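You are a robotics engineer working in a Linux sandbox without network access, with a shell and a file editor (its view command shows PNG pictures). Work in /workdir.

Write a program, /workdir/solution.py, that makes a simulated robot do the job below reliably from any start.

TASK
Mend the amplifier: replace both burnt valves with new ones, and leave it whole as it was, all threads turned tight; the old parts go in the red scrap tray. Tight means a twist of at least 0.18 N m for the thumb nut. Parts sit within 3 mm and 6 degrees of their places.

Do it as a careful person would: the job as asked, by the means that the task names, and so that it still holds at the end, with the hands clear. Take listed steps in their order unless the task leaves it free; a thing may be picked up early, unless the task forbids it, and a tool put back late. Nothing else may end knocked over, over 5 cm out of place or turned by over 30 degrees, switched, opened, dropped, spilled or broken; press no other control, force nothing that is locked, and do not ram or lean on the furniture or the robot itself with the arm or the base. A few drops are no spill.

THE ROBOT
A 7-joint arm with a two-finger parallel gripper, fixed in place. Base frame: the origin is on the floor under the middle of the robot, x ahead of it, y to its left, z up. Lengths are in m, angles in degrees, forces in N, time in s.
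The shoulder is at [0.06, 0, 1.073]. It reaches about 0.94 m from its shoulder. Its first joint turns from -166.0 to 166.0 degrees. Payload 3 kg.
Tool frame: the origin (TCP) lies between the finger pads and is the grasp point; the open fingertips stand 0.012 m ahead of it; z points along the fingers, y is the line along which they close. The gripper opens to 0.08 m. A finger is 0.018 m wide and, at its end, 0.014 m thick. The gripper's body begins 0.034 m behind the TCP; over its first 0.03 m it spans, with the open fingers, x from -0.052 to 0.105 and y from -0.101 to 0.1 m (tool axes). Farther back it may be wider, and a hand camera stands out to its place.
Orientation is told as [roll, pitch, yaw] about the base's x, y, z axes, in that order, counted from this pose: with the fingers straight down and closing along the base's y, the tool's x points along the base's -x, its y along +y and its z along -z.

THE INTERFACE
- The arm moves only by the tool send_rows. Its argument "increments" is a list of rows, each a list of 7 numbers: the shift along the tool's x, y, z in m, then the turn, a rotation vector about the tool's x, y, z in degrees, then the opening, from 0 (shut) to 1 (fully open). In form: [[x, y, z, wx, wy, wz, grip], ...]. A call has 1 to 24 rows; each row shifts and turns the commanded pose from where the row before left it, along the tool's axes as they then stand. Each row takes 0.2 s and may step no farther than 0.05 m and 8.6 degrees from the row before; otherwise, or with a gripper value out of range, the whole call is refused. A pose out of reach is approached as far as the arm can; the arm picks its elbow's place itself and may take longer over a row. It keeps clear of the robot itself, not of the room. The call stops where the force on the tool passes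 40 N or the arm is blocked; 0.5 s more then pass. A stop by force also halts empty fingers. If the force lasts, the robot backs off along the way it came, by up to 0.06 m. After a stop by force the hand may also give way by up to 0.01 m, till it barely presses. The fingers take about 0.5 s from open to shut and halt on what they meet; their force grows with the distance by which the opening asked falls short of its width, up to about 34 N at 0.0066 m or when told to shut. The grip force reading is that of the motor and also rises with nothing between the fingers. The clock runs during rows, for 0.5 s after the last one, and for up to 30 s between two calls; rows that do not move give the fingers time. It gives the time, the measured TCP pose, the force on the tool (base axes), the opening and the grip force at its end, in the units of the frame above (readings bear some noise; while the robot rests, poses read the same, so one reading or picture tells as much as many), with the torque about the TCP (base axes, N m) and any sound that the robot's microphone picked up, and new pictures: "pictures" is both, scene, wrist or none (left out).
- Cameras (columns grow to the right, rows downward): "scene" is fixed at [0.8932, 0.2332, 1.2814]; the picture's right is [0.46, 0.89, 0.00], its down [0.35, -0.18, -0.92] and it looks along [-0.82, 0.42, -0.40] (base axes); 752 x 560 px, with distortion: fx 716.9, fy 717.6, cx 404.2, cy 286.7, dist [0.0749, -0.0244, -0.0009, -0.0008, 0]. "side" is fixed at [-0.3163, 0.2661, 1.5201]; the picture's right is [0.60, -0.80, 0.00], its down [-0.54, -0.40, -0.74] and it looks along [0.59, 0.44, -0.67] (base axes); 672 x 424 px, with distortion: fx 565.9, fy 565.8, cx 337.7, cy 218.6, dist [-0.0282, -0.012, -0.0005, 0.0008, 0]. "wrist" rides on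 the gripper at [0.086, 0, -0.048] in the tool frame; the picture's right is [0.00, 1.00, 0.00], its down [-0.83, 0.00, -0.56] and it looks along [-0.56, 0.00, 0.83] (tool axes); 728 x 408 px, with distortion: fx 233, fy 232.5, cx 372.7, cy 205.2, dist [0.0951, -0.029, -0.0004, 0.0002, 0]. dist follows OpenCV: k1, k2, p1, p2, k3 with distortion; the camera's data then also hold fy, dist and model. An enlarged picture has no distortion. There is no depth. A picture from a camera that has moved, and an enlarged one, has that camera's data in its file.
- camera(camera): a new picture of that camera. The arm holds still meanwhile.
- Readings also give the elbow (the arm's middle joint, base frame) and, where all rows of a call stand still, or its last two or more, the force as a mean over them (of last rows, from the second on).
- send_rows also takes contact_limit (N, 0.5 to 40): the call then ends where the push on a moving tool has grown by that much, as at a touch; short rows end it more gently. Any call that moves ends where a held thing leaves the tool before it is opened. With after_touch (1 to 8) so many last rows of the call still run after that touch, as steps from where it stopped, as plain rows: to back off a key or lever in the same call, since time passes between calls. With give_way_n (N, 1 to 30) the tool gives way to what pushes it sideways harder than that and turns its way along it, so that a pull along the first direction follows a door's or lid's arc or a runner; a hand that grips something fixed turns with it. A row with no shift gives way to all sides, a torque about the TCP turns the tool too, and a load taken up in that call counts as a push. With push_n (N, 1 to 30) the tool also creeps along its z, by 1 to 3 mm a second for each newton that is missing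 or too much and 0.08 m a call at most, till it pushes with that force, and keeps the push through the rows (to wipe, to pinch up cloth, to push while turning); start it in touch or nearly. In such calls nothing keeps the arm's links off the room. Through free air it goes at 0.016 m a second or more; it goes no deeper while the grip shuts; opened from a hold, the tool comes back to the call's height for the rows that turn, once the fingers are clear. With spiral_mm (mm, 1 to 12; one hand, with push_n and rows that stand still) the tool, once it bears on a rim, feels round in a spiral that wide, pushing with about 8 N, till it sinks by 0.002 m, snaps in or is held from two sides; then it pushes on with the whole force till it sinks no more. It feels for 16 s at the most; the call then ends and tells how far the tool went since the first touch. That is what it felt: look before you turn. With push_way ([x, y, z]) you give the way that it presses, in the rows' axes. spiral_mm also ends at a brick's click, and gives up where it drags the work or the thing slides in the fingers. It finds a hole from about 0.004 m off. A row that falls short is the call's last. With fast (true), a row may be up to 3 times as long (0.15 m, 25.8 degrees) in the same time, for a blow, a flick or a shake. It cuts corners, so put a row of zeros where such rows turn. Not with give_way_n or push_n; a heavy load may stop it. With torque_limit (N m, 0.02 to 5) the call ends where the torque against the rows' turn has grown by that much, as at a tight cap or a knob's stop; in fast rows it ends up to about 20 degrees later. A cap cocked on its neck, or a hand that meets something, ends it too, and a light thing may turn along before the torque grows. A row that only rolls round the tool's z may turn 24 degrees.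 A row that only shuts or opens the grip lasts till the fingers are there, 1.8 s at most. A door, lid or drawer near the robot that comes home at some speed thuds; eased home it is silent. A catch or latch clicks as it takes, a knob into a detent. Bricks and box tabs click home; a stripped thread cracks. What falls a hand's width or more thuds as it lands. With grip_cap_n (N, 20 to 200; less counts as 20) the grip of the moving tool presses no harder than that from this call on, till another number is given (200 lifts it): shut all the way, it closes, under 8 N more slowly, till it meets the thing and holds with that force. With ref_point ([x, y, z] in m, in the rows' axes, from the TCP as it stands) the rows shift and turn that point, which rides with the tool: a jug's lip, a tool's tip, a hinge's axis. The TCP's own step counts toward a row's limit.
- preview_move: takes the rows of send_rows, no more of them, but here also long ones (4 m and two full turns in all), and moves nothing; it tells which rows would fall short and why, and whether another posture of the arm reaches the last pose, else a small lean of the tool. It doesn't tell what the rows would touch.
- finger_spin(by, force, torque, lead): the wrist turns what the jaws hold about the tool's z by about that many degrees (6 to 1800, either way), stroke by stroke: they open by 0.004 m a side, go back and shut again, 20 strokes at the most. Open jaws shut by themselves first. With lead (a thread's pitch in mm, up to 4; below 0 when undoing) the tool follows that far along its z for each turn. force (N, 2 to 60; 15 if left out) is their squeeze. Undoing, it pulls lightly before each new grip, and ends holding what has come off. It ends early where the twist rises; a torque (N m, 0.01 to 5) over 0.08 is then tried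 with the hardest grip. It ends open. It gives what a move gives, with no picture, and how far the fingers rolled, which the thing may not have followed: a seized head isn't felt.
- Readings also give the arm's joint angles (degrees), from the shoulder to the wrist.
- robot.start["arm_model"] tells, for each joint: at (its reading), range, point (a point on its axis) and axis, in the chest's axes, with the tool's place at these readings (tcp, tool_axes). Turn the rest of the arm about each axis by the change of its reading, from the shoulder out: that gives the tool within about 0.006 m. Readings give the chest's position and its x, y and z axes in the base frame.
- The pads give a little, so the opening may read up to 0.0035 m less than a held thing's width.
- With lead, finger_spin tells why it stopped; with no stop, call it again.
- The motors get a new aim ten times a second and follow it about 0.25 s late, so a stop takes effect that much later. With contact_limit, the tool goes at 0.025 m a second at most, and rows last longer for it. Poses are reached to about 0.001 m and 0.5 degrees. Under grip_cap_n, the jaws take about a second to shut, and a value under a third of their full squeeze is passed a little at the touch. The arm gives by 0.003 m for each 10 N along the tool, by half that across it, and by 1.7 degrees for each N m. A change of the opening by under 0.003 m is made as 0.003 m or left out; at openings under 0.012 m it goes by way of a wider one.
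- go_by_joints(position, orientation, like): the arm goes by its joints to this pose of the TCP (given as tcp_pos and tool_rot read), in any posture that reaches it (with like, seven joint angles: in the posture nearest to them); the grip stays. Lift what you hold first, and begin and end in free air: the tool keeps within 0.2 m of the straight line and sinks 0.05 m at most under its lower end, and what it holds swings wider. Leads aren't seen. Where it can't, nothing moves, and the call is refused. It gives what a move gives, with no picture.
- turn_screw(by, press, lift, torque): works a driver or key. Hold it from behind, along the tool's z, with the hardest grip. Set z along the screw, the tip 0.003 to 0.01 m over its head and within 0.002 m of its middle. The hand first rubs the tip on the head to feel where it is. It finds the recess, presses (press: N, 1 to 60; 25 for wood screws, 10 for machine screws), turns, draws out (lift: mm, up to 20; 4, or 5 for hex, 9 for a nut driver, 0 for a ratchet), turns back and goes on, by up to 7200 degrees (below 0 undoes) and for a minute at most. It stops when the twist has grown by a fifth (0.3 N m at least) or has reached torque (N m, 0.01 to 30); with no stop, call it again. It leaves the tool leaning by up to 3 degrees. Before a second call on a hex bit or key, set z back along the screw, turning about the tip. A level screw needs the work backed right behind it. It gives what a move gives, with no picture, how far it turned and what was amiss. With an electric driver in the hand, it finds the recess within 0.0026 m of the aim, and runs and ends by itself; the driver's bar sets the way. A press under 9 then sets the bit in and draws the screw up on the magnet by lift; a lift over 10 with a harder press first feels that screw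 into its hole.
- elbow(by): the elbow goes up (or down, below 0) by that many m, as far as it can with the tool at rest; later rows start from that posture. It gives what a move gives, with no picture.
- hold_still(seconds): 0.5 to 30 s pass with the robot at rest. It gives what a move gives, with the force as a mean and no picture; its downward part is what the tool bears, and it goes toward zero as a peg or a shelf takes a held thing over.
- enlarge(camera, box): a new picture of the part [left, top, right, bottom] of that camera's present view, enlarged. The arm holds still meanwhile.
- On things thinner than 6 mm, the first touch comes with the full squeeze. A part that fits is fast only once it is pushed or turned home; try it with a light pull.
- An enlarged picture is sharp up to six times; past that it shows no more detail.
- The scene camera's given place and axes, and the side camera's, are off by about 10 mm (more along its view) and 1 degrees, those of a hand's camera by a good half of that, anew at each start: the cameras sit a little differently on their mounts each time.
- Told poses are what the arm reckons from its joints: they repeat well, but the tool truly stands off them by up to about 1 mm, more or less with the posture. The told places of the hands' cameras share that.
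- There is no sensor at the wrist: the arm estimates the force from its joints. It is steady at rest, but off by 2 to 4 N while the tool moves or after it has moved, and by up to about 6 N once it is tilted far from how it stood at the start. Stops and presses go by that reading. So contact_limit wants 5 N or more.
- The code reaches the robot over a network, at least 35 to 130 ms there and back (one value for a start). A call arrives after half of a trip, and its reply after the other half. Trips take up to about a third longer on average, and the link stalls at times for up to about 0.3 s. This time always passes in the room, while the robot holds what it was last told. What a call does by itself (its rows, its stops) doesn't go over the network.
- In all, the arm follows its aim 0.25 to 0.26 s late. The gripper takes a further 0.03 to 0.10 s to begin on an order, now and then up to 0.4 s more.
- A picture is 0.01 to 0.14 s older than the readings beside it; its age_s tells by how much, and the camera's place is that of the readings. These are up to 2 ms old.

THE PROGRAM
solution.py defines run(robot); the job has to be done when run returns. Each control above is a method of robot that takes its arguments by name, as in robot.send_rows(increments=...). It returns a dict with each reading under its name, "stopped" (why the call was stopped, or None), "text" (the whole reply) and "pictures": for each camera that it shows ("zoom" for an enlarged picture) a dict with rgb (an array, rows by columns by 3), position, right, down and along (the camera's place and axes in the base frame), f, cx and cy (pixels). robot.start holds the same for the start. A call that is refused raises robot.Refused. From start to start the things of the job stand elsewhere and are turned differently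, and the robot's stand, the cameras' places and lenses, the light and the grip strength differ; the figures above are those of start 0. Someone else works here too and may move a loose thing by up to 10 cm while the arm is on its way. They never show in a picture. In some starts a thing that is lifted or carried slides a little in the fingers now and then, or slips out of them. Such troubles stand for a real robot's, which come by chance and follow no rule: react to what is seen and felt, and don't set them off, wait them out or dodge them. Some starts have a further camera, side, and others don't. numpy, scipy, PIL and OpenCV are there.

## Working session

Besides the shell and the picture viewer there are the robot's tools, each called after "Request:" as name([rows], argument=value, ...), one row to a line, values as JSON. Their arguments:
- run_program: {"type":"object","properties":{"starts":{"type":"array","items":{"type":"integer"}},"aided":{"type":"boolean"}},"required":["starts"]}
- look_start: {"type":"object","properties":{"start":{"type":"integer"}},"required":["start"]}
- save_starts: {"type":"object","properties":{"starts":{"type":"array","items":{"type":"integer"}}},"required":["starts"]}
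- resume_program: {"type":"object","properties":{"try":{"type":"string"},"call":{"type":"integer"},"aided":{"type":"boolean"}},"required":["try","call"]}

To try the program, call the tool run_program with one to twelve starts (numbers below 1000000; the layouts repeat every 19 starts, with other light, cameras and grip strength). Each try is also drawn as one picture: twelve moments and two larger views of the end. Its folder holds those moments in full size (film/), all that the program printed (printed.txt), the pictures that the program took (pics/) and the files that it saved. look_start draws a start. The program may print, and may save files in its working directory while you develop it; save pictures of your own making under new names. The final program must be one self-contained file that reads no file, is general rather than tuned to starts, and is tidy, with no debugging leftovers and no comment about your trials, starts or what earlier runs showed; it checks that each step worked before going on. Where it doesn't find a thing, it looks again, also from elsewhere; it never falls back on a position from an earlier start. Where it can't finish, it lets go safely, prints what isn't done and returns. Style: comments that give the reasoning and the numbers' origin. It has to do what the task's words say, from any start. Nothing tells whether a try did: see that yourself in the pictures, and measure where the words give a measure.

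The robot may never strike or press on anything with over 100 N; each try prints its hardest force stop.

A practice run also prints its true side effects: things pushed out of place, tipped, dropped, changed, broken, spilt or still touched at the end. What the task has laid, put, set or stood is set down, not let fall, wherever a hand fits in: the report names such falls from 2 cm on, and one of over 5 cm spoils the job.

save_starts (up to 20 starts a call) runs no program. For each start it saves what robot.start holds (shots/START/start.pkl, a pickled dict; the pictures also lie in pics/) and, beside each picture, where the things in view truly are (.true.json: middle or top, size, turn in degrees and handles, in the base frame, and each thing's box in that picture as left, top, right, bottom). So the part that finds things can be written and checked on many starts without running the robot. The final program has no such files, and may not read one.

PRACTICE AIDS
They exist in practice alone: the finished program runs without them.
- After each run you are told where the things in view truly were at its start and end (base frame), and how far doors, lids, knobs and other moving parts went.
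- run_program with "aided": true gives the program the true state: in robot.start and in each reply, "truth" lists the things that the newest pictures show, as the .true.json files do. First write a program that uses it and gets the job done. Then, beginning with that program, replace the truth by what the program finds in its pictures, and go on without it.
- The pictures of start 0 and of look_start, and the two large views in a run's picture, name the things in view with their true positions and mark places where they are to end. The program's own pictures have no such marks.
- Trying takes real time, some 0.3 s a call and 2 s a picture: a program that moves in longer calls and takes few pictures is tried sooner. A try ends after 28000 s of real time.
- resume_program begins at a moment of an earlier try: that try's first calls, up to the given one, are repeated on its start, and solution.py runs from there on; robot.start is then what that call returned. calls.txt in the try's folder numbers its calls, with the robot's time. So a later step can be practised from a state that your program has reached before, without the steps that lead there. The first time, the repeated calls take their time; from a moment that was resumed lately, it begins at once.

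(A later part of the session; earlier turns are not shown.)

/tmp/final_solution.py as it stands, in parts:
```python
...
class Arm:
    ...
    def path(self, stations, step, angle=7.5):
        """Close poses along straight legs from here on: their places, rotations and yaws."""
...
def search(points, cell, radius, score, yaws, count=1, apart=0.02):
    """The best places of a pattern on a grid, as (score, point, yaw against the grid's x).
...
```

Request:
run_program(starts=[508,509,510,511,512,514,515,516,517,518,519,520])

```text
start 508: the program ran to its end; ended at 917 s after 304 calls; force stops 0; side effects: none; picture: runs/049_start508/film.png
truly, at the start (base frame, m): retainer bar middle [0.492, 0.548, 0.874], turned -45.0 degrees; power valve middle [0.69, 0.366, 0.755], turned 26.0 degrees; power valve middle [0.791, 0.442, 0.756], turned 43.0 degrees; thumb nut middle [0.491, 0.548, 0.885], turned -45.0 degrees; burnt valve middle [0.465, 0.575, 0.829], turned -45.0 degrees; burnt valve middle [0.518, 0.521, 0.829], turned -45.0 degrees; red scrap tray top [0.617, 0.292, 0.744], turned 133.0 degrees
truly, at the end (base frame, m): retainer bar middle [0.492, 0.548, 0.874], turned -45.0 degrees; power valve middle [0.518, 0.521, 0.829], turned -44.0 degrees; power valve middle [0.464, 0.575, 0.829], turned -44.0 degrees; thumb nut middle [0.491, 0.548, 0.885], turned -159.0 degrees; burnt valve middle [0.646, 0.265, 0.76], turned -49.0 degrees; burnt valve middle [0.584, 0.32, 0.76], turned -89.0 degrees; red scrap tray top [0.617, 0.292, 0.744], turned 133.0 degrees; scrap tray middle [0.617, 0.292, 0.756], turned -47.0 degrees; valve holder middle [0.704, 0.423, 0.752], turned -38.0 degrees; switch washer middle [0.7, 0.129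, 0.756], turned -45.0 degrees; small pickup ring middle [0.769, 0.132, 0.757], turned 45.0 degrees; large pickup ring middle [0.817, 0.18, 0.757], turned 45.0 degrees; switch nut middle [0.737, 0.092, 0.758], turned -45.0 degrees; parts board middle [0.825, 0.189, 0.749], turned -45.0 degrees; bridge pickup middle [0.866, 0.23, 0.761], turned 45.0 degrees; switch tip middle [0.768, 0.061, 0.756], turned -45.0 degrees
amp: the bar does not go down onto its post
The amplifier is mended.

start 509: the program ran to its end; ended at 1097 s after 482 calls; force stops 0; side effects: amp valve1 broken; amp holder was pushed out of place; picture: runs/049_start509/film.png
truly, at the start (base frame, m): retainer bar middle [0.173, 0.725, 0.874], turned -45.0 degrees; power valve middle [0.393, 0.609, 0.755], turned -140.0 degrees; power valve middle [0.438, 0.546, 0.756], turned 125.0 degrees; thumb nut middle [0.173, 0.725, 0.885], turned -45.0 degrees; burnt valve middle [0.146, 0.752, 0.829], turned -45.0 degrees; burnt valve middle [0.2, 0.698, 0.829], turned -45.0 degrees; red scrap tray top [0.278, 0.45, 0.744], turned 134.0 degrees; scrap tray middle [0.278, 0.45, 0.756], turned -46.0 degrees; switch washer middle [0.382, 0.305, 0.756], turned -45.0 degrees; switch nut middle [0.419, 0.269, 0.758], turned -45.0 degrees
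truly, at the end (base frame, m): retainer bar middle [-0.025, 0.675, 0.744], turned -45.0 degrees; power valve middle [0.144, 0.578, 0.774], turned 32.0 degrees; power valve middle [-7.061, -4.727, -59.975], turned -93.0 degrees; thumb nut middle [0.056, 0.684, 0.747], turned -146.0 degrees; burnt valve middle [0.099, 0.585, 0.763], turned -133.0 degrees; burnt valve middle [0.059, 0.549, 0.761], turned 110.0 degrees; red scrap tray top [0.083, 0.602, 0.749], turned 15.0 degrees; amplifier chassis middle [0.198, 0.749, 0.815], turned -45.0 degrees; leaflet middle [0.428, 0.796, 0.882], turned -45.0 degrees; scrap tray middle [0.083, 0.601, 0.761], turned -165.0 degrees; valve holder middle [0.4, 0.485, 0.752], turned -58.0 degrees
new 0: it slipped out of the fingers
new 0: it slipped out of the fingers
holder: new 0 does not go into it
holder: new 0 does not go into it
holder: new 0 does not go into it
new 0: the jaws did not shut to its width
amp: new 1 met something on its way down
amp: new 1 met something on its way down
Giving up: new 1 was not found.
Not done: new 0 is not plugged in; new 1 is not plugged in; the bar is not on; the nut is not back on tight; the holder is not back in its place

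start 510: the program ran to its end; ended at 838 s after 275 calls; force stops 1, the hardest at 40 N; side effects: none; picture: runs/049_start510/film.png
truly, at the start (base frame, m): retainer bar middle [0.456, 0.513, 0.874], turned -45.0 degrees; power valve middle [0.676, 0.294, 0.755], turned -146.0 degrees; power valve middle [0.757, 0.295, 0.755], turned -4.0 degrees; thumb nut middle [0.456, 0.513, 0.885], turned -45.0 degrees; burnt valve middle [0.429, 0.54, 0.829], turned -45.0 degrees; burnt valve middle [0.483, 0.486, 0.829], turned -45.0 degrees; red scrap tray top [0.573, 0.239, 0.744], turned 126.0 degrees; scrap tray middle [0.573, 0.239, 0.756], turned -54.0 degrees
truly, at the end (base frame, m): retainer bar middle [0.456, 0.513, 0.874], turned -45.0 degrees; power valve middle [0.429, 0.539, 0.829], turned -44.0 degrees; power valve middle [0.483, 0.486, 0.829], turned -45.0 degrees; thumb nut middle [0.456, 0.512, 0.885], turned -78.0 degrees; burnt valve middle [0.605, 0.212, 0.76], turned -56.0 degrees; burnt valve middle [0.548, 0.245, 0.76], turned -176.0 degrees; red scrap tray top [0.573, 0.239, 0.744], turned 126.0 degrees; scrap tray middle [0.573, 0.239, 0.756], turned -54.0 degrees; switch washer middle [0.655, 0.112, 0.756], turned -46.0 degrees; small pickup ring middle [0.723, 0.114, 0.757], turned 44.0 degrees; valve holder middle [0.683, 0.374, 0.752], turned -46.0 degrees; switch nut middle [0.69, 0.075, 0.758], turned -46.0 degrees; large pickup ring middle [0.772, 0.161, 0.757], turned 44.0 degrees; parts board middle [0.781, 0.17, 0.749], turned -46.0 degrees; switch tip middle [0.721, 0.043, 0.756], turned -46.0 degrees; bridge pickup middle [0.823, 0.21, 0.761], turned 44.0 degrees
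The amplifier is mended.

start 511: the program ran to its end; ended at 1182 s after 401 calls; force stops 0; side effects: none; picture: runs/049_start511/film.png
truly, at the start (base frame, m): retainer bar middle [0.244, 0.513, 0.874], turned -45.0 degrees; power valve middle [0.547, 0.352, 0.756], turned -159.0 degrees; power valve middle [0.533, 0.286, 0.756], turned 107.0 degrees; thumb nut middle [0.244, 0.513, 0.885], turned -45.0 degrees; burnt valve middle [0.217, 0.54, 0.829], turned -45.0 degrees; burnt valve middle [0.271, 0.486, 0.829], turned -45.0 degrees; red scrap tray top [0.362, 0.249, 0.744], turned 148.0 degrees; large pickup ring middle [0.569, 0.145, 0.757], turned 45.0 degrees; switch washer middle [0.453, 0.093, 0.756], turned -45.0 degrees; scrap tray middle [0.362, 0.249, 0.756], turned -32.0 degrees; small pickup ring middle [0.521, 0.097, 0.757], turned 45.0 degrees; valve holder middle [0.47, 0.347, 0.752], turned -46.0 degrees; bridge pickup middle [0.619, 0.194, 0.761], turned 45.0 degrees; parts board middle [0.578, 0.153, 0.749], turned -45.0 degrees; switch nut middle [0.489, 0.057, 0.758], turned -45.0 degrees; neck pickup middle [0.664, 0.24, 0.761], turned 45.0 degrees
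truly, at the end (base frame, m): retainer bar middle [0.244, 0.512, 0.874], turned -46.0 degrees; power valve middle [0.217, 0.539, 0.829], turned -46.0 degrees; power valve middle [0.271, 0.486, 0.829], turned -43.0 degrees; thumb nut middle [0.244, 0.512, 0.885], turned -80.0 degrees; burnt valve middle [0.336, 0.244, 0.76], turned -125.0 degrees; burnt valve middle [0.403, 0.23, 0.76], turned -4.0 degrees; red scrap tray top [0.362, 0.248, 0.744], turned 147.0 degrees; scrap tray middle [0.362, 0.248, 0.756], turned -33.0 degrees; valve holder middle [0.47, 0.347, 0.752], turned -46.0 degrees; switch washer middle [0.453, 0.093, 0.756], turned -45.0 degrees; small pickup ring middle [0.521, 0.097, 0.757], turned 45.0 degrees; switch nut middle [0.489, 0.057, 0.758], turned -45.0 degrees; large pickup ring middle [0.569, 0.145, 0.757], turned 45.0 degrees; parts board middle [0.578, 0.153, 0.749], turned -45.0 degrees; switch tip middle [0.52, 0.025, 0.756], turned -45.0 degrees; bridge pickup middle [0.619, 0.194, 0.761], turned 45.0 degrees
new 1: it slipped out of the fingers
new 1: the jaws did not shut to its width
new 1: the jaws did not shut to its width
new 0: it does not seem to be where it was
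The amplifier is mended.

start 512: the program ran to its end; ended at 894 s after 290 calls; force stops 0; side effects: none; picture: runs/049_start512/film.png
truly, at the start (base frame, m): retainer bar middle [0.562, 0.548, 0.874], turned -45.0 degrees; power valve middle [0.819, 0.386, 0.756], turned -159.0 degrees; power valve middle [0.546, 0.44, 0.755], turned -64.0 degrees; thumb nut middle [0.562, 0.548, 0.885], turned -45.0 degrees; burnt valve middle [0.535, 0.575, 0.829], turned -45.0 degrees; burnt valve middle [0.589, 0.521, 0.829], turned -45.0 degrees; red scrap tray top [0.704, 0.261, 0.744], turned 138.0 degrees; amplifier chassis middle [0.587, 0.573, 0.815], turned -45.0 degrees
truly, at the end (base frame, m): retainer bar middle [0.562, 0.549, 0.874], turned -45.0 degrees; power valve middle [0.535, 0.575, 0.829], turned -44.0 degrees; power valve middle [0.589, 0.521, 0.829], turned -44.0 degrees; thumb nut middle [0.562, 0.548, 0.885], turned -75.0 degrees; burnt valve middle [0.673, 0.262, 0.76], turned 46.0 degrees; burnt valve middle [0.735, 0.26, 0.76], turned -130.0 degrees; red scrap tray top [0.704, 0.261, 0.744], turned 138.0 degrees; scrap tray middle [0.704, 0.261, 0.756], turned -42.0 degrees; valve holder middle [0.816, 0.328, 0.752], turned -40.0 degrees; switch washer middle [0.771, 0.129, 0.756], turned -45.0 degrees; small pickup ring middle [0.839, 0.132, 0.757], turned 45.0 degrees; large pickup ring middle [0.887, 0.18, 0.757], turned 45.0 degrees; parts board middle [0.896, 0.189, 0.749], turned -45.0 degrees; switch nut middle [0.808, 0.092, 0.758], turned -45.0 degrees; bridge pickup middle [0.937, 0.23, 0.761], turned 45.0 degrees; switch tip middle [0.839, 0.061, 0.756], turned -45.0 degrees
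nut: the jaws did not shut to its width
The amplifier is mended.

start 514: the program ran to its end; ended at 904 s after 287 calls; force stops 0; side effects: none; picture: runs/049_start514/film.png
truly, at the start (base frame, m): retainer bar middle [0.562, 0.477, 0.874], turned -45.0 degrees; power valve middle [0.88, 0.284, 0.755], turned 129.0 degrees; power valve middle [0.796, 0.255, 0.755], turned 36.0 degrees; thumb nut middle [0.562, 0.477, 0.885], turned -45.0 degrees; burnt valve middle [0.535, 0.504, 0.829], turned -45.0 degrees; burnt valve middle [0.589, 0.45, 0.829], turned -45.0 degrees; red scrap tray top [0.693, 0.179, 0.744], turned 140.0 degrees
truly, at the end (base frame, m): retainer bar middle [0.563, 0.477, 0.874], turned -45.0 degrees; power valve middle [0.535, 0.504, 0.829], turned -45.0 degrees; power valve middle [0.589, 0.45, 0.829], turned -45.0 degrees; thumb nut middle [0.562, 0.477, 0.885], turned -79.0 degrees; burnt valve middle [0.727, 0.157, 0.76], turned -42.0 degrees; burnt valve middle [0.665, 0.207, 0.76], turned -38.0 degrees; red scrap tray top [0.693, 0.179, 0.744], turned 140.0 degrees; scrap tray middle [0.693, 0.179, 0.756], turned -40.0 degrees; switch washer middle [0.771, 0.058, 0.756], turned -45.0 degrees; small pickup ring middle [0.839, 0.062, 0.757], turned 45.0 degrees; large pickup ring middle [0.887, 0.11, 0.757], turned 45.0 degrees; switch nut middle [0.808, 0.021, 0.758], turned -45.0 degrees; valve holder middle [0.79, 0.346, 0.752], turned -59.0 degrees; parts board middle [0.896, 0.118, 0.749], turned -45.0 degrees; bridge pickup middle [0.937, 0.159, 0.761], turned 45.0 degrees; switch tip middle [0.839, -0.01, 0.756], turned -45.0 degrees
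The amplifier is mended.

start 515: the program ran to its end; ended at 873 s after 280 calls; force stops 0; side effects: none; picture: runs/049_start515/film.png
truly, at the start (base frame, m): retainer bar middle [0.785, 0.09, 0.874], turned -90.0 degrees; power valve middle [0.881, -0.281, 0.755], turned 75.0 degrees; power valve middle [0.786, -0.24, 0.755], turned -10.0 degrees; thumb nut middle [0.785, 0.09, 0.885], turned -90.0 degrees; burnt valve middle [0.785, 0.128, 0.829], turned -90.0 degrees; burnt valve middle [0.785, 0.052, 0.829], turned -90.0 degrees; red scrap tray top [0.683, -0.225, 0.744], turned 94.0 degrees; switch washer middle [0.636, -0.354, 0.756], turned -90.0 degrees; scrap tray middle [0.683, -0.225, 0.756], turned -86.0 degrees; switch nut middle [0.636, -0.406, 0.758], turned -90.0 degrees
truly, at the end (base frame, m): retainer bar middle [0.786, 0.09, 0.874], turned -90.0 degrees; power valve middle [0.785, 0.128, 0.829], turned -88.0 degrees; power valve middle [0.785, 0.052, 0.829], turned -89.0 degrees; thumb nut middle [0.785, 0.09, 0.885], turned -127.0 degrees; burnt valve middle [0.682, -0.184, 0.76], turned -89.0 degrees; burnt valve middle [0.689, -0.263, 0.76], turned -83.0 degrees; red scrap tray top [0.683, -0.225, 0.744], turned 94.0 degrees; scrap tray middle [0.683, -0.225, 0.756], turned -86.0 degrees; switch washer middle [0.636, -0.354, 0.756], turned -90.0 degrees; valve holder middle [0.839, -0.195, 0.752], turned -89.0 degrees; small pickup ring middle [0.687, -0.4, 0.757], turned 0.0 degrees; switch nut middle [0.636, -0.406, 0.758], turned -90.0 degrees; large pickup ring middle [0.755, -0.4, 0.757], turned 0.0 degrees; parts board middle [0.767, -0.4, 0.749], turned -90.0 degrees; switch tip middle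 [0.636, -0.45, 0.756], turned -90.0 degrees; bridge pickup middle [0.825, -0.4, 0.761], turned 0.0 degrees
The amplifier is mended.

start 516: the program ran to its end; ended at 912 s after 296 calls; force stops 0; side effects: none; picture: runs/049_start516/film.png
truly, at the start (base frame, m): retainer bar middle [0.456, 0.442, 0.874], turned -45.0 degrees; power valve middle [0.66, 0.26, 0.756], turned 34.0 degrees; power valve middle [0.758, 0.252, 0.755], turned 114.0 degrees; thumb nut middle [0.456, 0.442, 0.885], turned -45.0 degrees; burnt valve middle [0.429, 0.469, 0.829], turned -45.0 degrees; burnt valve middle [0.483, 0.415, 0.829], turned -45.0 degrees; red scrap tray top [0.571, 0.171, 0.744], turned 119.0 degrees; amplifier chassis middle [0.481, 0.467, 0.815], turned -45.0 degrees
truly, at the end (base frame, m): retainer bar middle [0.455, 0.442, 0.874], turned -45.0 degrees; power valve middle [0.482, 0.415, 0.829], turned -46.0 degrees; power valve middle [0.429, 0.469, 0.829], turned -44.0 degrees; thumb nut middle [0.455, 0.442, 0.885], turned -73.0 degrees; burnt valve middle [0.593, 0.13, 0.759], turned 122.0 degrees; burnt valve middle [0.547, 0.178, 0.76], turned -175.0 degrees; red scrap tray top [0.571, 0.171, 0.744], turned 119.0 degrees; scrap tray middle [0.571, 0.171, 0.756], turned -61.0 degrees; switch washer middle [0.665, 0.023, 0.756], turned -45.0 degrees; valve holder middle [0.669, 0.291, 0.752], turned -41.0 degrees; small pickup ring middle [0.733, 0.026, 0.757], turned 45.0 degrees; switch nut middle [0.701, -0.014, 0.758], turned -45.0 degrees; large pickup ring middle [0.781, 0.074, 0.757], turned 45.0 degrees; parts board middle [0.79, 0.083, 0.749], turned -45.0 degrees; switch tip middle [0.733, -0.045, 0.756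], turned -45.0 degrees; bridge pickup middle [0.831, 0.124, 0.761], turned 45.0 degrees
new 1: it does not seem to be where it was
The amplifier is mended.

start 517: the program ran to its end; ended at 921 s after 317 calls; force stops 0; side effects: none; picture: runs/049_start517/film.png
truly, at the start (base frame, m): retainer bar middle [0.527, 0.513, 0.874], turned -45.0 degrees; power valve middle [0.433, 0.475, 0.755], turned 170.0 degrees; power valve middle [0.83, 0.349, 0.755], turned -147.0 degrees; thumb nut middle [0.527, 0.513, 0.885], turned -45.0 degrees; burnt valve middle [0.5, 0.54, 0.829], turned -45.0 degrees; burnt valve middle [0.554, 0.486, 0.829], turned -45.0 degrees; red scrap tray top [0.628, 0.25, 0.744], turned 141.0 degrees
truly, at the end (base frame, m): retainer bar middle [0.527, 0.512, 0.874], turned -45.0 degrees; power valve middle [0.5, 0.539, 0.829], turned -45.0 degrees; power valve middle [0.554, 0.486, 0.829], turned -45.0 degrees; thumb nut middle [0.527, 0.512, 0.885], turned -175.0 degrees; burnt valve middle [0.661, 0.229, 0.76], turned -41.0 degrees; burnt valve middle [0.6, 0.279, 0.76], turned -37.0 degrees; red scrap tray top [0.628, 0.25, 0.744], turned 141.0 degrees; scrap tray middle [0.628, 0.25, 0.756], turned -39.0 degrees; valve holder middle [0.758, 0.355, 0.752], turned -45.0 degrees; switch washer middle [0.735, 0.093, 0.756], turned -45.0 degrees; small pickup ring middle [0.804, 0.097, 0.757], turned 45.0 degrees; large pickup ring middle [0.852, 0.145, 0.757], turned 45.0 degrees; switch nut middle [0.772, 0.057, 0.758], turned -45.0 degrees; parts board middle [0.861, 0.153, 0.749], turned -45.0 degrees; bridge pickup middle [0.902, 0.194, 0.761], turned 45.0 degrees; switch tip middle [0.803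, 0.025, 0.756], turned -45.0 degrees
new 0: it slipped out of the fingers
bar: it does not seem to be where it was
The amplifier is mended.

start 518: the program ran to its end; ended at 876 s after 278 calls; force stops 0; side effects: none; picture: runs/049_start518/film.png
truly, at the start (base frame, m): retainer bar middle [0.103, 0.654, 0.874], turned -45.0 degrees; power valve middle [0.431, 0.473, 0.755], turned -153.0 degrees; power valve middle [0.38, 0.535, 0.755], turned -4.0 degrees; thumb nut middle [0.103, 0.654, 0.885], turned -45.0 degrees; burnt valve middle [0.076, 0.681, 0.829], turned -45.0 degrees; burnt valve middle [0.129, 0.627, 0.829], turned -45.0 degrees; red scrap tray top [0.217, 0.366, 0.744], turned 140.0 degrees; large pickup ring middle [0.428, 0.286, 0.757], turned 45.0 degrees; small pickup ring middle [0.38, 0.238, 0.757], turned 45.0 degrees; switch tip middle [0.379, 0.167, 0.756], turned -45.0 degrees; switch nut middle [0.348, 0.198, 0.758], turned -45.0 degrees; bridge pickup middle [0.477, 0.336, 0.761], turned 45.0 degrees; parts board middle [0.436, 0.295, 0.749], turned -45.0 degrees; switch washer middle [0.311, 0.235, 0.756], turned -45.0 degrees; neck pickup middle [0.523, 0.381, 0.761], turned 45.0 degrees; guitar body middle [0.642, 0.09, 0.777], turned -45.0 degrees
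truly, at the end (base frame, m): retainer bar middle [0.103, 0.654, 0.874], turned -45.0 degrees; power valve middle [0.076, 0.681, 0.829], turned -45.0 degrees; power valve middle [0.129, 0.627, 0.829], turned -46.0 degrees; thumb nut middle [0.103, 0.654, 0.885], turned -103.0 degrees; burnt valve middle [0.183, 0.391, 0.76], turned -171.0 degrees; burnt valve middle [0.249, 0.34, 0.76], turned 126.0 degrees; red scrap tray top [0.217, 0.366, 0.744], turned 140.0 degrees; scrap tray middle [0.217, 0.366, 0.756], turned -40.0 degrees; switch washer middle [0.311, 0.235, 0.756], turned -45.0 degrees; valve holder middle [0.327, 0.498, 0.752], turned -45.0 degrees; small pickup ring middle [0.38, 0.238, 0.757], turned 45.0 degrees; switch nut middle [0.348, 0.198, 0.758], turned -45.0 degrees; large pickup ring middle [0.428, 0.286, 0.757], turned 45.0 degrees; parts board middle [0.436, 0.295, 0.749], turned -45.0 degrees; switch tip middle [0.379, 0.167, 0.756], turned -45.0 degrees; bridge pickup middle [0.477, 0.336, 0.761], turned 45.0 degrees
The amplifier is mended.

start 519: the program ran to its end; ended at 868 s after 275 calls; force stops 0; side effects: none; picture: runs/049_start519/film.png
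truly, at the start (base frame, m): retainer bar middle [0.244, 0.583, 0.874], turned -45.0 degrees; power valve middle [0.444, 0.376, 0.755], turned -141.0 degrees; power valve middle [0.6, 0.408, 0.755], turned 115.0 degrees; thumb nut middle [0.244, 0.583, 0.885], turned -45.0 degrees; burnt valve middle [0.217, 0.61, 0.829], turned -45.0 degrees; burnt valve middle [0.271, 0.556, 0.829], turned -45.0 degrees; red scrap tray top [0.372, 0.292, 0.744], turned 137.0 degrees; switch nut middle [0.489, 0.127, 0.758], turned -45.0 degrees; switch tip middle [0.52, 0.096, 0.756], turned -45.0 degrees; switch washer middle [0.453, 0.164, 0.756], turned -45.0 degrees; small pickup ring middle [0.521, 0.168, 0.757], turned 45.0 degrees; large pickup ring middle [0.569, 0.216, 0.757], turned 45.0 degrees; parts board middle [0.578, 0.224, 0.749], turned -45.0 degrees
truly, at the end (base frame, m): retainer bar middle [0.244, 0.583, 0.874], turned -45.0 degrees; power valve middle [0.271, 0.556, 0.829], turned -45.0 degrees; power valve middle [0.217, 0.61, 0.829], turned -45.0 degrees; thumb nut middle [0.244, 0.583, 0.885], turned -76.0 degrees; burnt valve middle [0.339, 0.293, 0.76], turned -136.0 degrees; burnt valve middle [0.406, 0.265, 0.76], turned 28.0 degrees; red scrap tray top [0.372, 0.292, 0.744], turned 137.0 degrees; scrap tray middle [0.372, 0.292, 0.756], turned -43.0 degrees; switch washer middle [0.453, 0.164, 0.756], turned -45.0 degrees; valve holder middle [0.475, 0.426, 0.752], turned -45.0 degrees; small pickup ring middle [0.521, 0.168, 0.757], turned 45.0 degrees; switch nut middle [0.489, 0.127, 0.758], turned -45.0 degrees; large pickup ring middle [0.569, 0.216, 0.757], turned 45.0 degrees; parts board middle [0.578, 0.224, 0.749], turned -45.0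 degrees; switch tip middle [0.52, 0.096, 0.756], turned -45.0 degrees; bridge pickup middle [0.619, 0.265, 0.761], turned 45.0 degrees
The amplifier is mended.

start 520: the program ran to its end; ended at 777 s after 220 calls; force stops 0; side effects: none; picture: runs/049_start520/film.png
truly, at the start (base frame, m): retainer bar middle [0.315, 0.513, 0.874], turned -45.0 degrees; power valve middle [0.588, 0.299, 0.755], turned -63.0 degrees; power valve middle [0.555, 0.354, 0.793], turned -71.0 degrees; thumb nut middle [0.315, 0.513, 0.885], turned -45.0 degrees; burnt valve middle [0.288, 0.54, 0.829], turned -45.0 degrees; burnt valve middle [0.342, 0.486, 0.829], turned -45.0 degrees; red scrap tray top [0.44, 0.238, 0.744], turned 141.0 degrees
truly, at the end (base frame, m): retainer bar middle [0.314, 0.512, 0.874], turned -45.0 degrees; power valve middle [0.341, 0.485, 0.829], turned -45.0 degrees; power valve middle [0.288, 0.539, 0.829], turned -45.0 degrees; thumb nut middle [0.314, 0.512, 0.885], turned 37.0 degrees; burnt valve middle [0.414, 0.238, 0.759], turned -128.0 degrees; burnt valve middle [0.467, 0.209, 0.759], turned 131.0 degrees; red scrap tray top [0.44, 0.238, 0.744], turned 141.0 degrees; scrap tray middle [0.44, 0.238, 0.756], turned -39.0 degrees; switch washer middle [0.523, 0.093, 0.756], turned -45.0 degrees; valve holder middle [0.544, 0.386, 0.752], turned -71.0 degrees; small pickup ring middle [0.592, 0.097, 0.757], turned 45.0 degrees; switch nut middle [0.56, 0.057, 0.758], turned -45.0 degrees; large pickup ring middle [0.64, 0.145, 0.757], turned 45.0 degrees; parts board middle [0.648, 0.153, 0.749], turned -45.0 degrees; bridge pickup middle [0.689, 0.194, 0.761], turned 45.0 degrees; switch tip middle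 [0.591, 0.025, 0.756], turned -45.0 degrees
The amplifier is mended.
```

```bash
cd /workdir/dev; W=150 ./lg 049_start509 | grep -v "spot new" | awk '/PLAN new/{p=1} p' | cut -c1-150 | head -130
```

```text
@108 PLAN new 0 8.6715 [-3.0,-8.9066,36.6625] [1.0,-0.0,-0.0] 74.1202 goal [105.0,-145.4997,15.6762]
@110 confirm new 0 0.9222 [0.5392,0.0368,-0.0323] -0.4401
@111 lower [-0.6498,-0.3607,-0.9333]
#116 send_r 24r contact=6.0 t398 [0.1333,0.5481,0.7605] [-2,1,153] F [0,-1,3] Tz 0.03 o 0.0307 26 q [61,36,19,124,-31,23,-48] stopped in row 19: the h
@116 MISHAP new 0: it slipped out of the fingers
@126 examine new 0 0.7658 [124.1581,-142.8738,15.5778] -150.38
@126 PLAN new 0 3.1113 [-3.8302,0.0,43.2139] [0.766,0.0,-0.6428] 28.6 goal [271.7348,23.5917,53.2782]
@128 confirm new 0 0.9318 [-0.1792,0.1164,-0.055] -0.0722
@129 lower [-0.2105,-0.3217,-0.9555]
#134 send_r 23r contact=6.0 t438 [0.3865,0.5483,0.8079] [0,-50,166] F [0,-2,1] Tz 0.02 o 0.0275 36 q [34,54,19,83,28,74,-134] stopped in row 22: TOUCH
@134 lower [0.3155,-0.404,0.4121]
@140 examine holder 0.9662 [237.6736,22.5638,8.3903] 1.8563
@144 examine new 0 0.754 [272.7708,24.1481,53.3367] -148.0852
@146 mark 0.7524 1.1112 78 120 [272.7412,24.7367,24.2996]
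@146 PLAN new 0 2.4695 [0.0,0.0,44.0] [0.1228,0.1228,-0.9848] 28.6 goal [-38.0,0.0,89.0]
@148 confirm new 0 0.7508 [-0.6025,-0.4308,0.0472] -0.0
@149 lower [0.5468,0.0561,0.1585]
#151 send_r 4r t461 [0.3836,0.5487,0.8541] [0,10,110] F [-1,0,-1] Tz 0.02 o 0.0 28 q [68,35,-8,102,-4,50,-46] stopped in row 4: the held thing left th
@151 MISHAP new 0: it slipped out of the fingers
@156 examine new 0 0.3345 [266.607,22.9918,53.4332] 1.8563
@164 examine new 0 0.7545 [257.5541,-42.5645,15.9666] -4.603
@164 PLAN new 0 8.5548 [-4.924,0.0,55.8682] [0.9848,0.0,-0.1736] 28.6 goal [271.649,23.6454,53.3959]
@166 confirm new 0 0.7924 [0.0713,0.2856,-0.0457] -0.0318
@167 lower [1.0002,0.4402,-1.432]
#172 send_r 24r contact=6.0 t509 [0.3875,0.5475,0.8693] [-1,80,-29] F [2,-3,3] Tz -0.15 o 0.0305 36 q [32,53,11,85,61,91,42] stopped in row 4: TOUCH
@172 lower [0.732,0.1568,49.0399]
#174 send_r 24r contact=6.0 t512 [0.3868,0.548,0.8693] [0,80,-28] F [1,-3,2] Tz -0.25 o 0.0305 36 q [32,53,11,85,61,91,42] stopped in row 6: TOUCH
@174 lower [0.032,0.6568,49.0399]
@174 MISHAP holder: new 0 does not go into it
@178 examine holder 0.9753 [237.5785,22.6005,8.2798] 1.8989
#180 send_r 23r contact=6.0 t524 [0.3371,0.594,0.8669] [0,80,-28] F [2,-3,3] Tz -0.06 o 0.0307 36 q [37,53,13,86,64,86,42] stopped in row 3: TOUCH
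@180 lower [0.0791,0.1468,46.7646]
#182 send_r 24r contact=6.0 t526 [0.3374,0.5946,0.8667] [1,80,-27] F [1,-3,4] Tz -0.08 o 0.0307 36 q [37,53,14,86,64,86,42] stopped in row 6: TOUCH
@182 lower [0.3791,0.7468,46.5646]
@182 MISHAP holder: new 0 does not go into it
@186 examine holder 0.9749 [237.7385,22.7346,8.3252] 1.9504
#188 send_r 24r contact=6.0 t538 [0.3856,0.547,0.8688] [2,80,-41] F [3,-3,3] Tz -0.06 o 0.0305 36 q [33,46,10,99,74,80,36] stopped in row 3: TOUCH
@188 lower [-0.6133,0.5846,48.6001]
#190 send_r 24r contact=6.0 t541 [0.3871,0.5469,0.8693] [0,80,-43] F [2,-4,2] Tz -0.07 o 0.0307 36 q [33,46,10,99,74,80,37] stopped in row 6: TOUCH
@190 lower [0.8867,0.4846,49.1001]
@190 MISHAP holder: new 0 does not go into it
@194 examine holder 0.9784 [237.4991,22.7662,8.255] 1.9444
#196 send_r 24r contact=6.0 t555 [0.1181,0.5617,0.7806] [1,-12,15] F [0,-4,2] Tz -0.03 o 0.0315 36 q [91,32,-6,125,-24,20,92] stopped in row 14: TOUCH
@196 lower [-0.9948,0.4499,20.9458]
#198 send_r 18r contact=6.0 t557 [0.1191,0.5617,0.7848] [0,-12,15] F [-1,-2,2] Tz 0.13 o 0.0312 36 q [91,31,-6,125,-23,22,92] stopped in row 4: TOUCH
@198 lower [0.0052,0.4499,25.1458]
#200 send_r 20r contact=6.0 t560 [0.1196,0.5611,0.7873] [0,-12,15] F [-2,-1,1] Tz 0.23 o 0.031 36 q [90,30,-6,125,-23,22,91] stopped in row 5: TOUCH
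@200 lower [0.5052,-0.1501,27.6458]
#202 send_r 21r contact=6.0 t562 [0.1191,0.5614,0.7879] [0,-12,15] F [-2,-3,1] Tz 0.29 o 0.0307 36 q [90,30,-6,125,-23,22,91] stopped in row 5: TOUCH
@202 lower [0.0052,0.1499,28.2458]
@210 examine new 0 0.6162 [111.9243,-116.9882,15.6053] -120.0776
@210 PLAN new 0 1.9102 [-1.9696,0.0,40.3473] [0.9848,0.0,-0.1736] 28.6 goal [90.515,-130.7006,15.6762]
@212 confirm new 0 0.7209 [-0.0612,-1.0044,-0.0159] -0.0858
#213 send_r 19r contact=6.0 t590 [0.1584,0.5587,0.7603] [0,12,-165] F [-1,-2,1] Tz 0.09 o 0.0387 0 q [59,37,20,120,-53,28,-72] stopped in row 19: TOUC
@213 lower [-0.5427,-0.2305,3.1566]
@214 MISHAP new 0: the jaws did not shut to its width
@223 examine new 0 0.3047 [95.5293,-128.1166,15.7364] -116.7217
@231 examine new 0 0.3874 [48.6367,-165.8725,15.6603] 149.4003
@238 examine new 0 0.497 [58.832,-171.4974,15.7603] 62.1317
@244 examine new 0 0.3368 [36.5953,-166.4328,19.4735] -61.8656
@249 examine new 0 0.2579 [-50.0204,4.2475,89.0084] -90.0
@253 examine new 0 0.2214 [46.7977,9.1335,89.0335] -90.0
@257 examine new 0 0.2754 [209.7515,22.948,53.252] 1.9444
@261 examine new 0 0.305 [266.1549,20.5714,53.2216] 1.9444
@271 examine new 0 0.489 [52.7991,-166.1346,15.6989] 150.3279
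@277 examine new 0 0.3929 [32.1697,-149.0572,15.6339] 102.4625
@283 examine new 0 0.3424 [37.1599,-162.5159,15.691] -42.8706
@293 examine new 0 0.312 [179.3029,-243.1872,15.628] -90.0666
@302 examine new 0 0.3342 [208.1082,58.9049,15.6207] -4.1784
@309 examine new 0 0.4264 [240.0757,63.0312,19.5717] -176.4792
@315 examine new 0 0.7133 [237.4649,66.3036,15.7176] -175.1343
@315 PLAN holder 8.3527 [-55.0,0.0,19.0] [-0.2588,0.0,-0.9659] 56.0 goal [330.0012,-9.997,8.0293]
@317 confirm holder 0.9536 [-0.0675,-0.2478,0.1221] 0.0342
@318 lower [-0.0945,0.325,0.1461]
#322 send_r 24r contact=6.0 t785 [0.3708,0.5315,0.7588] [0,-15,122] F [0,-1,1] Tz 0.15 o 0.0558 36 q [52,40,7,114,24,22,-87] stopped in row 22: TOUCH
@322 lower [-0.0235,0.2334,-0.2176]
@328 examine holder 0.9404 [329.9276,-10.0193,8.0565] -13.2051
@328 DRAGS new 0 40 2 14.6886 [14.4961,14.6886]
@328 DRAGS new 1 40 2 14.7794 [10.4922,14.7794]
@328 DRAG new 1 [241.2001,76.0458,45.4123] [0.0,0.342,-0.9397] [-17.3205,-10.0,0.0] 0.0
#330 send_r 23r contact=6.0 t827 [0.3985,0.6091,0.7845] [0,-20,90] F [0,-2,1] Tz 0.1 o 0.0 28 q [58,45,4,103,26,17,-53] stopped in row 22: TOUCH
@330 lower [0.6245,0.83,-0.9069]
@338 examine new 1 0.9204 [221.6174,60.1169,15.6578] -176.8964
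@338 PLAN new 1 9.2575 [-1.9696,0.0,48.6527] [0.9848,0.0,0.1736] 28.6 goal [105.0,-145.4997,15.6762]
@340 confirm new 1 0.865 [-0.0187,-0.1284,-0.0208] 0.0044
@341 lower [-0.7177,0.1247,0.655]
#345 send_r 24r contact=6.0 t882 [0.1312,0.5335,0.7894] [0,-8,-135] F [-1,-1,2] Tz 0.19 o 0.0275 36 q [63,31,18,124,-8,34,-139] stopped in row 8: TOUC
@345 lower [0.123,-0.1172,32.4467]
#347 send_r 23r contact=6.0 t884 [0.131,0.534,0.7896] [0,-8,-135] F [-1,-1,2] Tz 0.06 o 0.0275 36 q [63,31,18,124,-8,34,-139] stopped in row 5: TOUCH
@347 lower [-0.077,0.3828,32.6467]
@347 MISHAP amp: new 1 met something on its way down
@351 amp again 0.9846 [-0.1371,0.0251,-0.0575] [0.002,0.0004,-0.0267]
#353 send_r 24r contact=6.0 t897 [0.1161,0.5746,0.7924] [0,-8,-165] F [0,0,2] Tz 0.15 o 0.0272 36 q [59,35,24,118,-11,33,-107] stopped in row 7: TOUCH
@353 lower [0.564,0.8551,35.4467]
#355 send_r 24r contact=6.0 t899 [0.1159,0.5745,0.7923] [0,-8,-165] F [-1,-1,2] Tz 0.05 o 0.0272 36 q [59,35,24,118,-12,33,-106] stopped in row 5: TOU
@355 lower [0.364,0.7551,35.3467]
@355 MISHAP amp: new 1 met something on its way down
@359 amp again 0.9773 [0.081,-0.9435,0.0867] [0.0075,0.0078,0.0339]
#361 send_r 24r contact=6.0 t912 [0.1285,0.54,0.7905] [0,-8,-105] F [0,0,1] Tz 0.13 o 0.0272 36 q [58,33,23,121,-20,38,-159] stopped in row 9: TOUCH
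@361 lower [-0.2913,0.6548,33.5467]
#363 send_r 23r contact=6.0 t914 [0.1287,0.5399,0.7908] [0,-8,-105] F [0,-1,2] Tz 0.06 o 0.0272 36 q [58,33,24,121,-19,39,-160] stopped in row 6: TOUC
@363 lower [-0.0913,0.5548,33.8467]
@371 examine new 1 0.4016 [91.8401,-159.6007,15.7405] -65.1105
@379 examine new 1 0.4314 [84.023,-121.8945,15.6947] -68.5612
@386 examine new 1 0.333 [73.9125,-130.2168,19.4813] 145.7753
@392 examine new 1 0.4532 [119.3814,-123.7707,15.6865] -27.4227
@397 examine new 1 0.2372 [-50.1114,4.3805,88.981] -90.0
@401 examine new 1 0.235 [43.9673,10.8225,88.9909] -90.0
@405 examine new 1 0.2345 [292.2978,0.2705,53.0544] -13.2051
@409 examine new 1 0.2233 [357.441,-19.2578,53.0594] -13.2051
@419 examine new 1 0.4524 [88.2746,-122.8913,15.7282] -61.962
@426 examine new 1 0.3966 [47.8216,-174.9207,15.6689] 156.6227
@432 examine new 1 0.3735 [99.3995,-91.3759,15.6316] 97.7739
@442 examine new 1 0.4559 [82.4726,-118.6941,15.7965] -68.2276
@449 examine new 1 0.3592 [91.4373,-121.5274,15.6253] 92.3364
@455 examine new 1 0.4023 [70.6606,-117.3824,19.5393] -112.9021
@466 examine new 1 0.3971 [75.8974,-122.9979,15.8312] -83.1728
@473 examine new 1 0.3409 [82.1907,-114.7743,15.6511] 110.6531
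@479 examine new 1 0.3679 [85.5588,-159.8318,15.6262] -95.4109
@481 GIVEUP new 1 was not found Traceback (most recent call last):
@481   File "solution.py",line 2626,in run
@481     job.mend()
@481     ~~~~~~~~^^
@481   File "solution.py",line 2595,in mend
@481     self.look_again()
@481     ~~~~~~~~~~~~~~~^^
@481   File "solution.py",line 2583,in look_again
@481     self.find_again(name,self.doubted[name])
@481     ~~~~~~~~~~~~~~~^^^^^^^^^^^^^^^^^^^^^^^^^^
@481   File "solution.py",line 1828,in find_again
```

View /workdir/runs/049_start509/film.png

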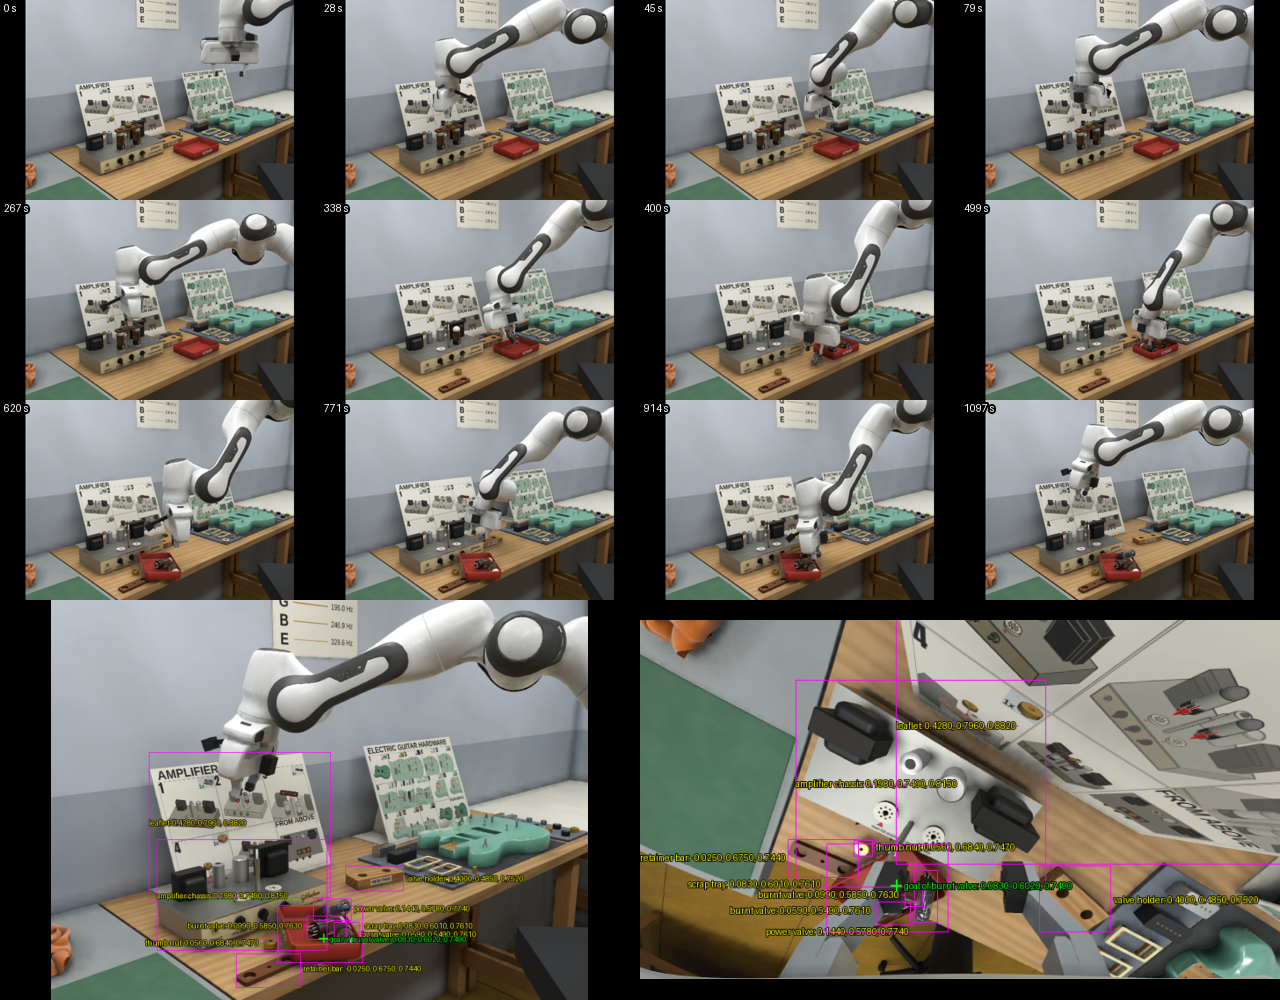

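```bash
cd /workdir/dev; ALL=1 W=150 ./lg 049_start509 158 172 | cut -c1-150; W=500 C=3 ./pv 049_start509 158 160 164 166 176 206; grep "examine tray" ../runs/049_start509/log.txt
```

```text
#158 enlarge wrist [114,26,600,298]
@158 spot new 0 0.54 [256.0958,-40.1583,16.0]
@158 spot new 0 0.5059 [254.1665,-42.1354,16.0]
@158 spot new 0 0.3779 [283.8136,-44.1943,16.0]
@158 spot new 0 0.3166 [227.2416,-43.0106,16.0]
@158 spot new 0 0.2598 [284.5006,-38.6071,16.0]
@158 spot new 0 0.2541 [228.5958,-37.0436,16.0]
#159 send_r 4r t470 [0.3576,0.582,0.8674] [0,15,60] F [-1,0,1] Tz 0.04 o 0.01 0 q [72,41,-11,87,8,68,-2] 
#160 enlarge wrist [211,37,500,199]
#161 send_r 16r t474 [0.3958,0.5441,0.8635] [0,0,-45] F [-2,0,0] Tz 0.1 o 0.01 0 q [87,36,-32,106,25,45,87] 
#162 enlarge wrist [111,58,415,229]
#163 send_r 5r t476 [0.3192,0.485,0.8647] [0,0,-15] F [1,0,0] Tz 0.02 o 0.01 0 q [90,22,-28,127,17,35,65] 
#164 enlarge wrist [269,104,538,254]
@164 examine new 0 0.7545 [257.5541,-42.5645,15.9666] -4.603
@164 PLAN new 0 8.5548 [-4.924,0.0,55.8682] [0.9848,0.0,-0.1736] 28.6 goal [271.649,23.6454,53.3959]
#165 send_r 21r t489 [0.3421,0.4922,0.8056] [0,-12,131] F [-1,-1,0] Tz 0.01 o 0.039 0 q [49,29,10,125,16,24,-87] 
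#166 enlarge wrist [193,150,527,337]
@166 confirm new 0 0.7924 [0.0713,0.2856,-0.0457] -0.0318
#167 send_r 20r contact=6.0 t494 [0.3443,0.4929,0.7585] [0,-12,130] F [-1,-2,1] Tz 0.06 o 0.039 0 q [48,36,11,122,16,20,-88] 
@167 lower [1.0002,0.4402,-1.432]
#168 send_r 1r grip_ca=40.0 t499 [0.3443,0.4929,0.7585] [0,-12,130] F [0,-2,2] Tz 0.08 o 0.031 36 q [48,36,11,123,16,20,-88] 
#169 send_r 4r t501 [0.3439,0.492,0.8028] [0,-12,130] F [0,-1,-4] Tz 0.04 o 0.031 36 q [48,29,11,125,15,24,-87] 
#170 send_r 24r t506 [0.3772,0.5351,0.8515] [51,47,31] F [1,-3,-2] Tz -0.19 o 0.0307 36 q [35,45,10,95,55,77,5] 
#171 send_r 7r t508 [0.3881,0.5471,0.8691] [3,80,-25] F [2,-4,6] Tz -0.19 o 0.0307 36 q [33,53,11,85,61,91,41] 
#172 send_r 24r contact=6.0 t509 [0.3875,0.5475,0.8693] [-1,80,-29] F [2,-3,3] Tz -0.15 o 0.0305 36 q [32,53,11,85,61,91,42] stopped in row 4: TOUCH
@172 lower [0.732,0.1568,49.0399]
examine tray 1.0 [268.3221, -121.5069, 7.9233] 178.4947
examine tray 0.7231 [267.8591, -120.6727, 7.4728] 178.5525
examine tray 1.0 [267.5485, -120.8594, 7.3557] 178.5922
```

View /workdir/pics/a.png

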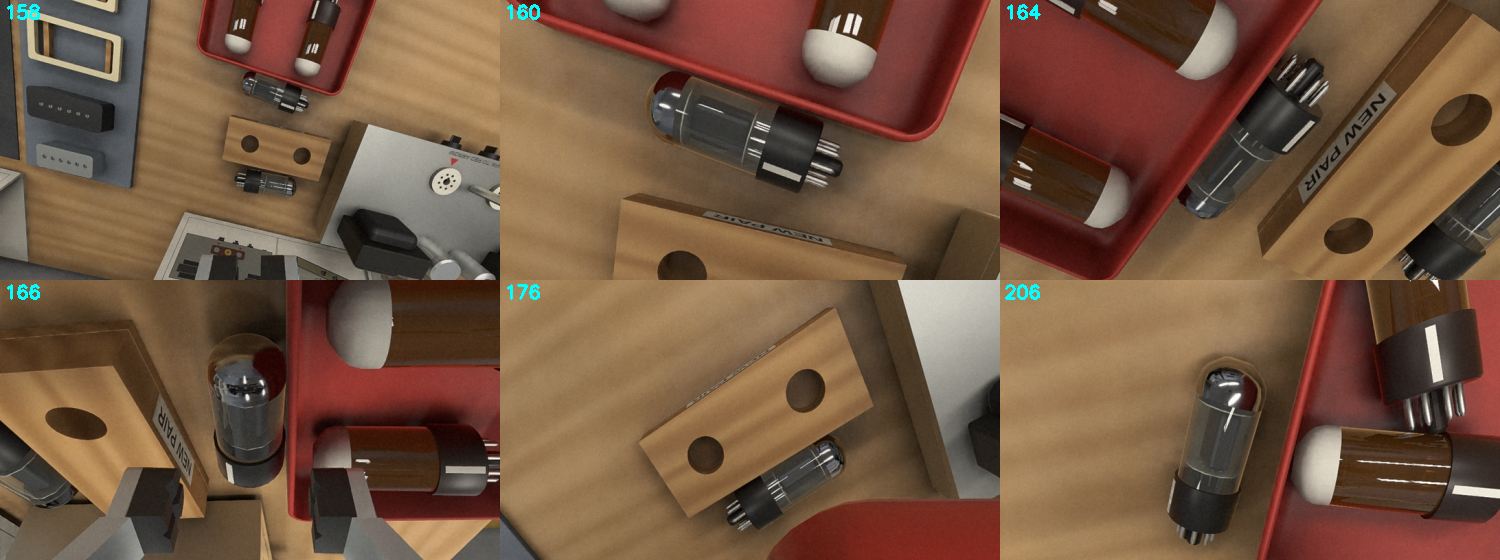

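```bash
cd /workdir/dev; python3 - <<'EOF'
import glob,re,collections,numpy as np,os
D=collections.defaultdict(list)
for d in sorted(glob.glob('/workdir/runs/03[5-9]*')+glob.glob('/workdir/runs/04[0-9]*')):
    if not os.path.exists(d+'/log.txt'): continue
    plan=None
    for l in open(d+'/log.txt'):
        if l.startswith('PLAN'):
            m=re.search(r'\] ([0-9.]+) goal',l); plan=(l.split()[1],round(float(m.group(1))))+(float(m.group(1)),)
        if 'grip_ca' in l and plan:
            o=float(re.search(r' o ([-0-9.]+)',l).group(1)); D[plan[:2]].append((round(1000*o-plan[2],1),os.path.basename(d))); plan=None
for k,v in D.items():
    x=np.array([a for a,_ in v]); print(k,len(v),np.percentile(x,[2,10,50,90,98]).round(1),[(a,b[:3]+b[-4:]) for a,b in sorted(v) if a>0.3 or a<-2.6])
EOF
sed -n '/def closest/,/^    def [a-bd-z]/p' p50_motion.py; sed -n '/def lower/,/def rise/p' p50_motion.py;  sed -n '/def gaps/,/def clearances/p' p50_motion.py
```

```text
('nut', 26) 148 [-2.6 -2.4 -0.9 -0.7 -0.6] [(-26.0, '035t205'), (-26.0, '049t512')]
('bar', 32) 177 [-1.6 -1.4 -1.2 -1.  -0.9] []
('old', 29) 138 [-1.3 -1.2 -1.2 -1.  -0.5] []
('new', 29) 326 [-1.6 -1.4 -1.2 -0.9 -0.4] [(-28.6, '049t511'), (-28.6, '049t511'), (-25.6, '049t509'), (2.4, '049t509')]
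('new', 74) 45 [-7.6 -0.8 -0.6 -0.4 -0.4] [(-49.3, '047t437')]
('new', 73) 20 [-1.1 -1.  -0.8 -0.7 -0.6] []
('holder', 56) 37 [-0.6 -0.5 -0.3  0.2  0.6] [(0.6, '043t304'), (0.6, '048t456'), (0.6, '048t513'), (0.7, '047t437')]
('new', 32) 23 [-1.7 -1.6 -1.3 -1.1 -0.9] []
    def closest(self):
        """The name of the thing nearest to the hand and its load."""
        points = place((self.p, self.R), np.vstack([self.tips(), HAND_BODY]))
        return min(self.scene.poses, key=lambda name: nearest(SOLIDS[kind(name)](self.scene.poses[name]), points).min())

    def raise_elbow(self):
    def lower(self, p, R, beyond=0.0):
        """Go straight down to a pose, feeling for a touch. Returns how far above it the hand ended.

        A stop takes 0.25 s; at 2.5 mm a row, the push then peaks at about 10 N over the touch.
        A jerk of the arm can pass for a touch, but not twice at one height.
        """
        last = np.inf
        for _ in range(4):
            stations = [self.station([*p[:2], z], R, self.q) for z in (self.p[2], p[2] - beyond)]
            stopped = self.go(stations, 0.0025, contact_limit=TOUCH)
            say('lower', 1000 * (self.p - p))
            if "was asked" not in (stopped or "") or self.p[2] < p[2] + 0.0035 or abs(self.p[2] - last) < 0.0015:
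                break
            last = self.p[2]
            self.rise(0.006)
        return self.p[2] - p[2]

    def rise(self, by=HOVER):
    def gaps(self, p, R, points, solids):
        """For each of many tool poses, the least distance of the tool's points from the solids."""
        middle = (points.min(0) + points.max(0)) / 2
        radius = np.linalg.norm(points - middle, axis=1).max()
        gaps = np.full(len(p), AMPLE)
        for solid in solids:
            near = (solid(p + R @ middle) < radius + AMPLE) & (gaps > -AMPLE / 3)
            if near.any():
                there = solid(p[near, None] + points @ R[near].transpose(0, 2, 1))
                gaps[near] = np.minimum(gaps[near], there.min(1))
        return gaps

    def link_gaps(self, q, solids):
        joints = self.kin.forward(q)[2]
        links = np.concatenate([np.linspace(joints[:, 3], joints[:, 5], 8, axis=1),
                                np.linspace(joints[:, 5], joints[:, 6], 3, axis=1)], 1)
        return nearest(solids, links).min(1) - LINK_RADIUS

    def body_gaps(self, p, R, q, solids):
        """The same for the hand's body and the arm's links."""
        return np.minimum(self.link_gaps(q, solids), self.gaps(p, R, HAND_BODY, solids))

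    def tips(self):
        """Points of the fingers and of what they hold."""
        points = finger_points(self.opening if self.held else max(self.opening, self.asked_opening)).reshape(-1, 3)
        return np.vstack([points, place(self.in_hand, SKINS[kind(self.held)])]) if self.held else points

    def clearances(self, p, R, q):
```

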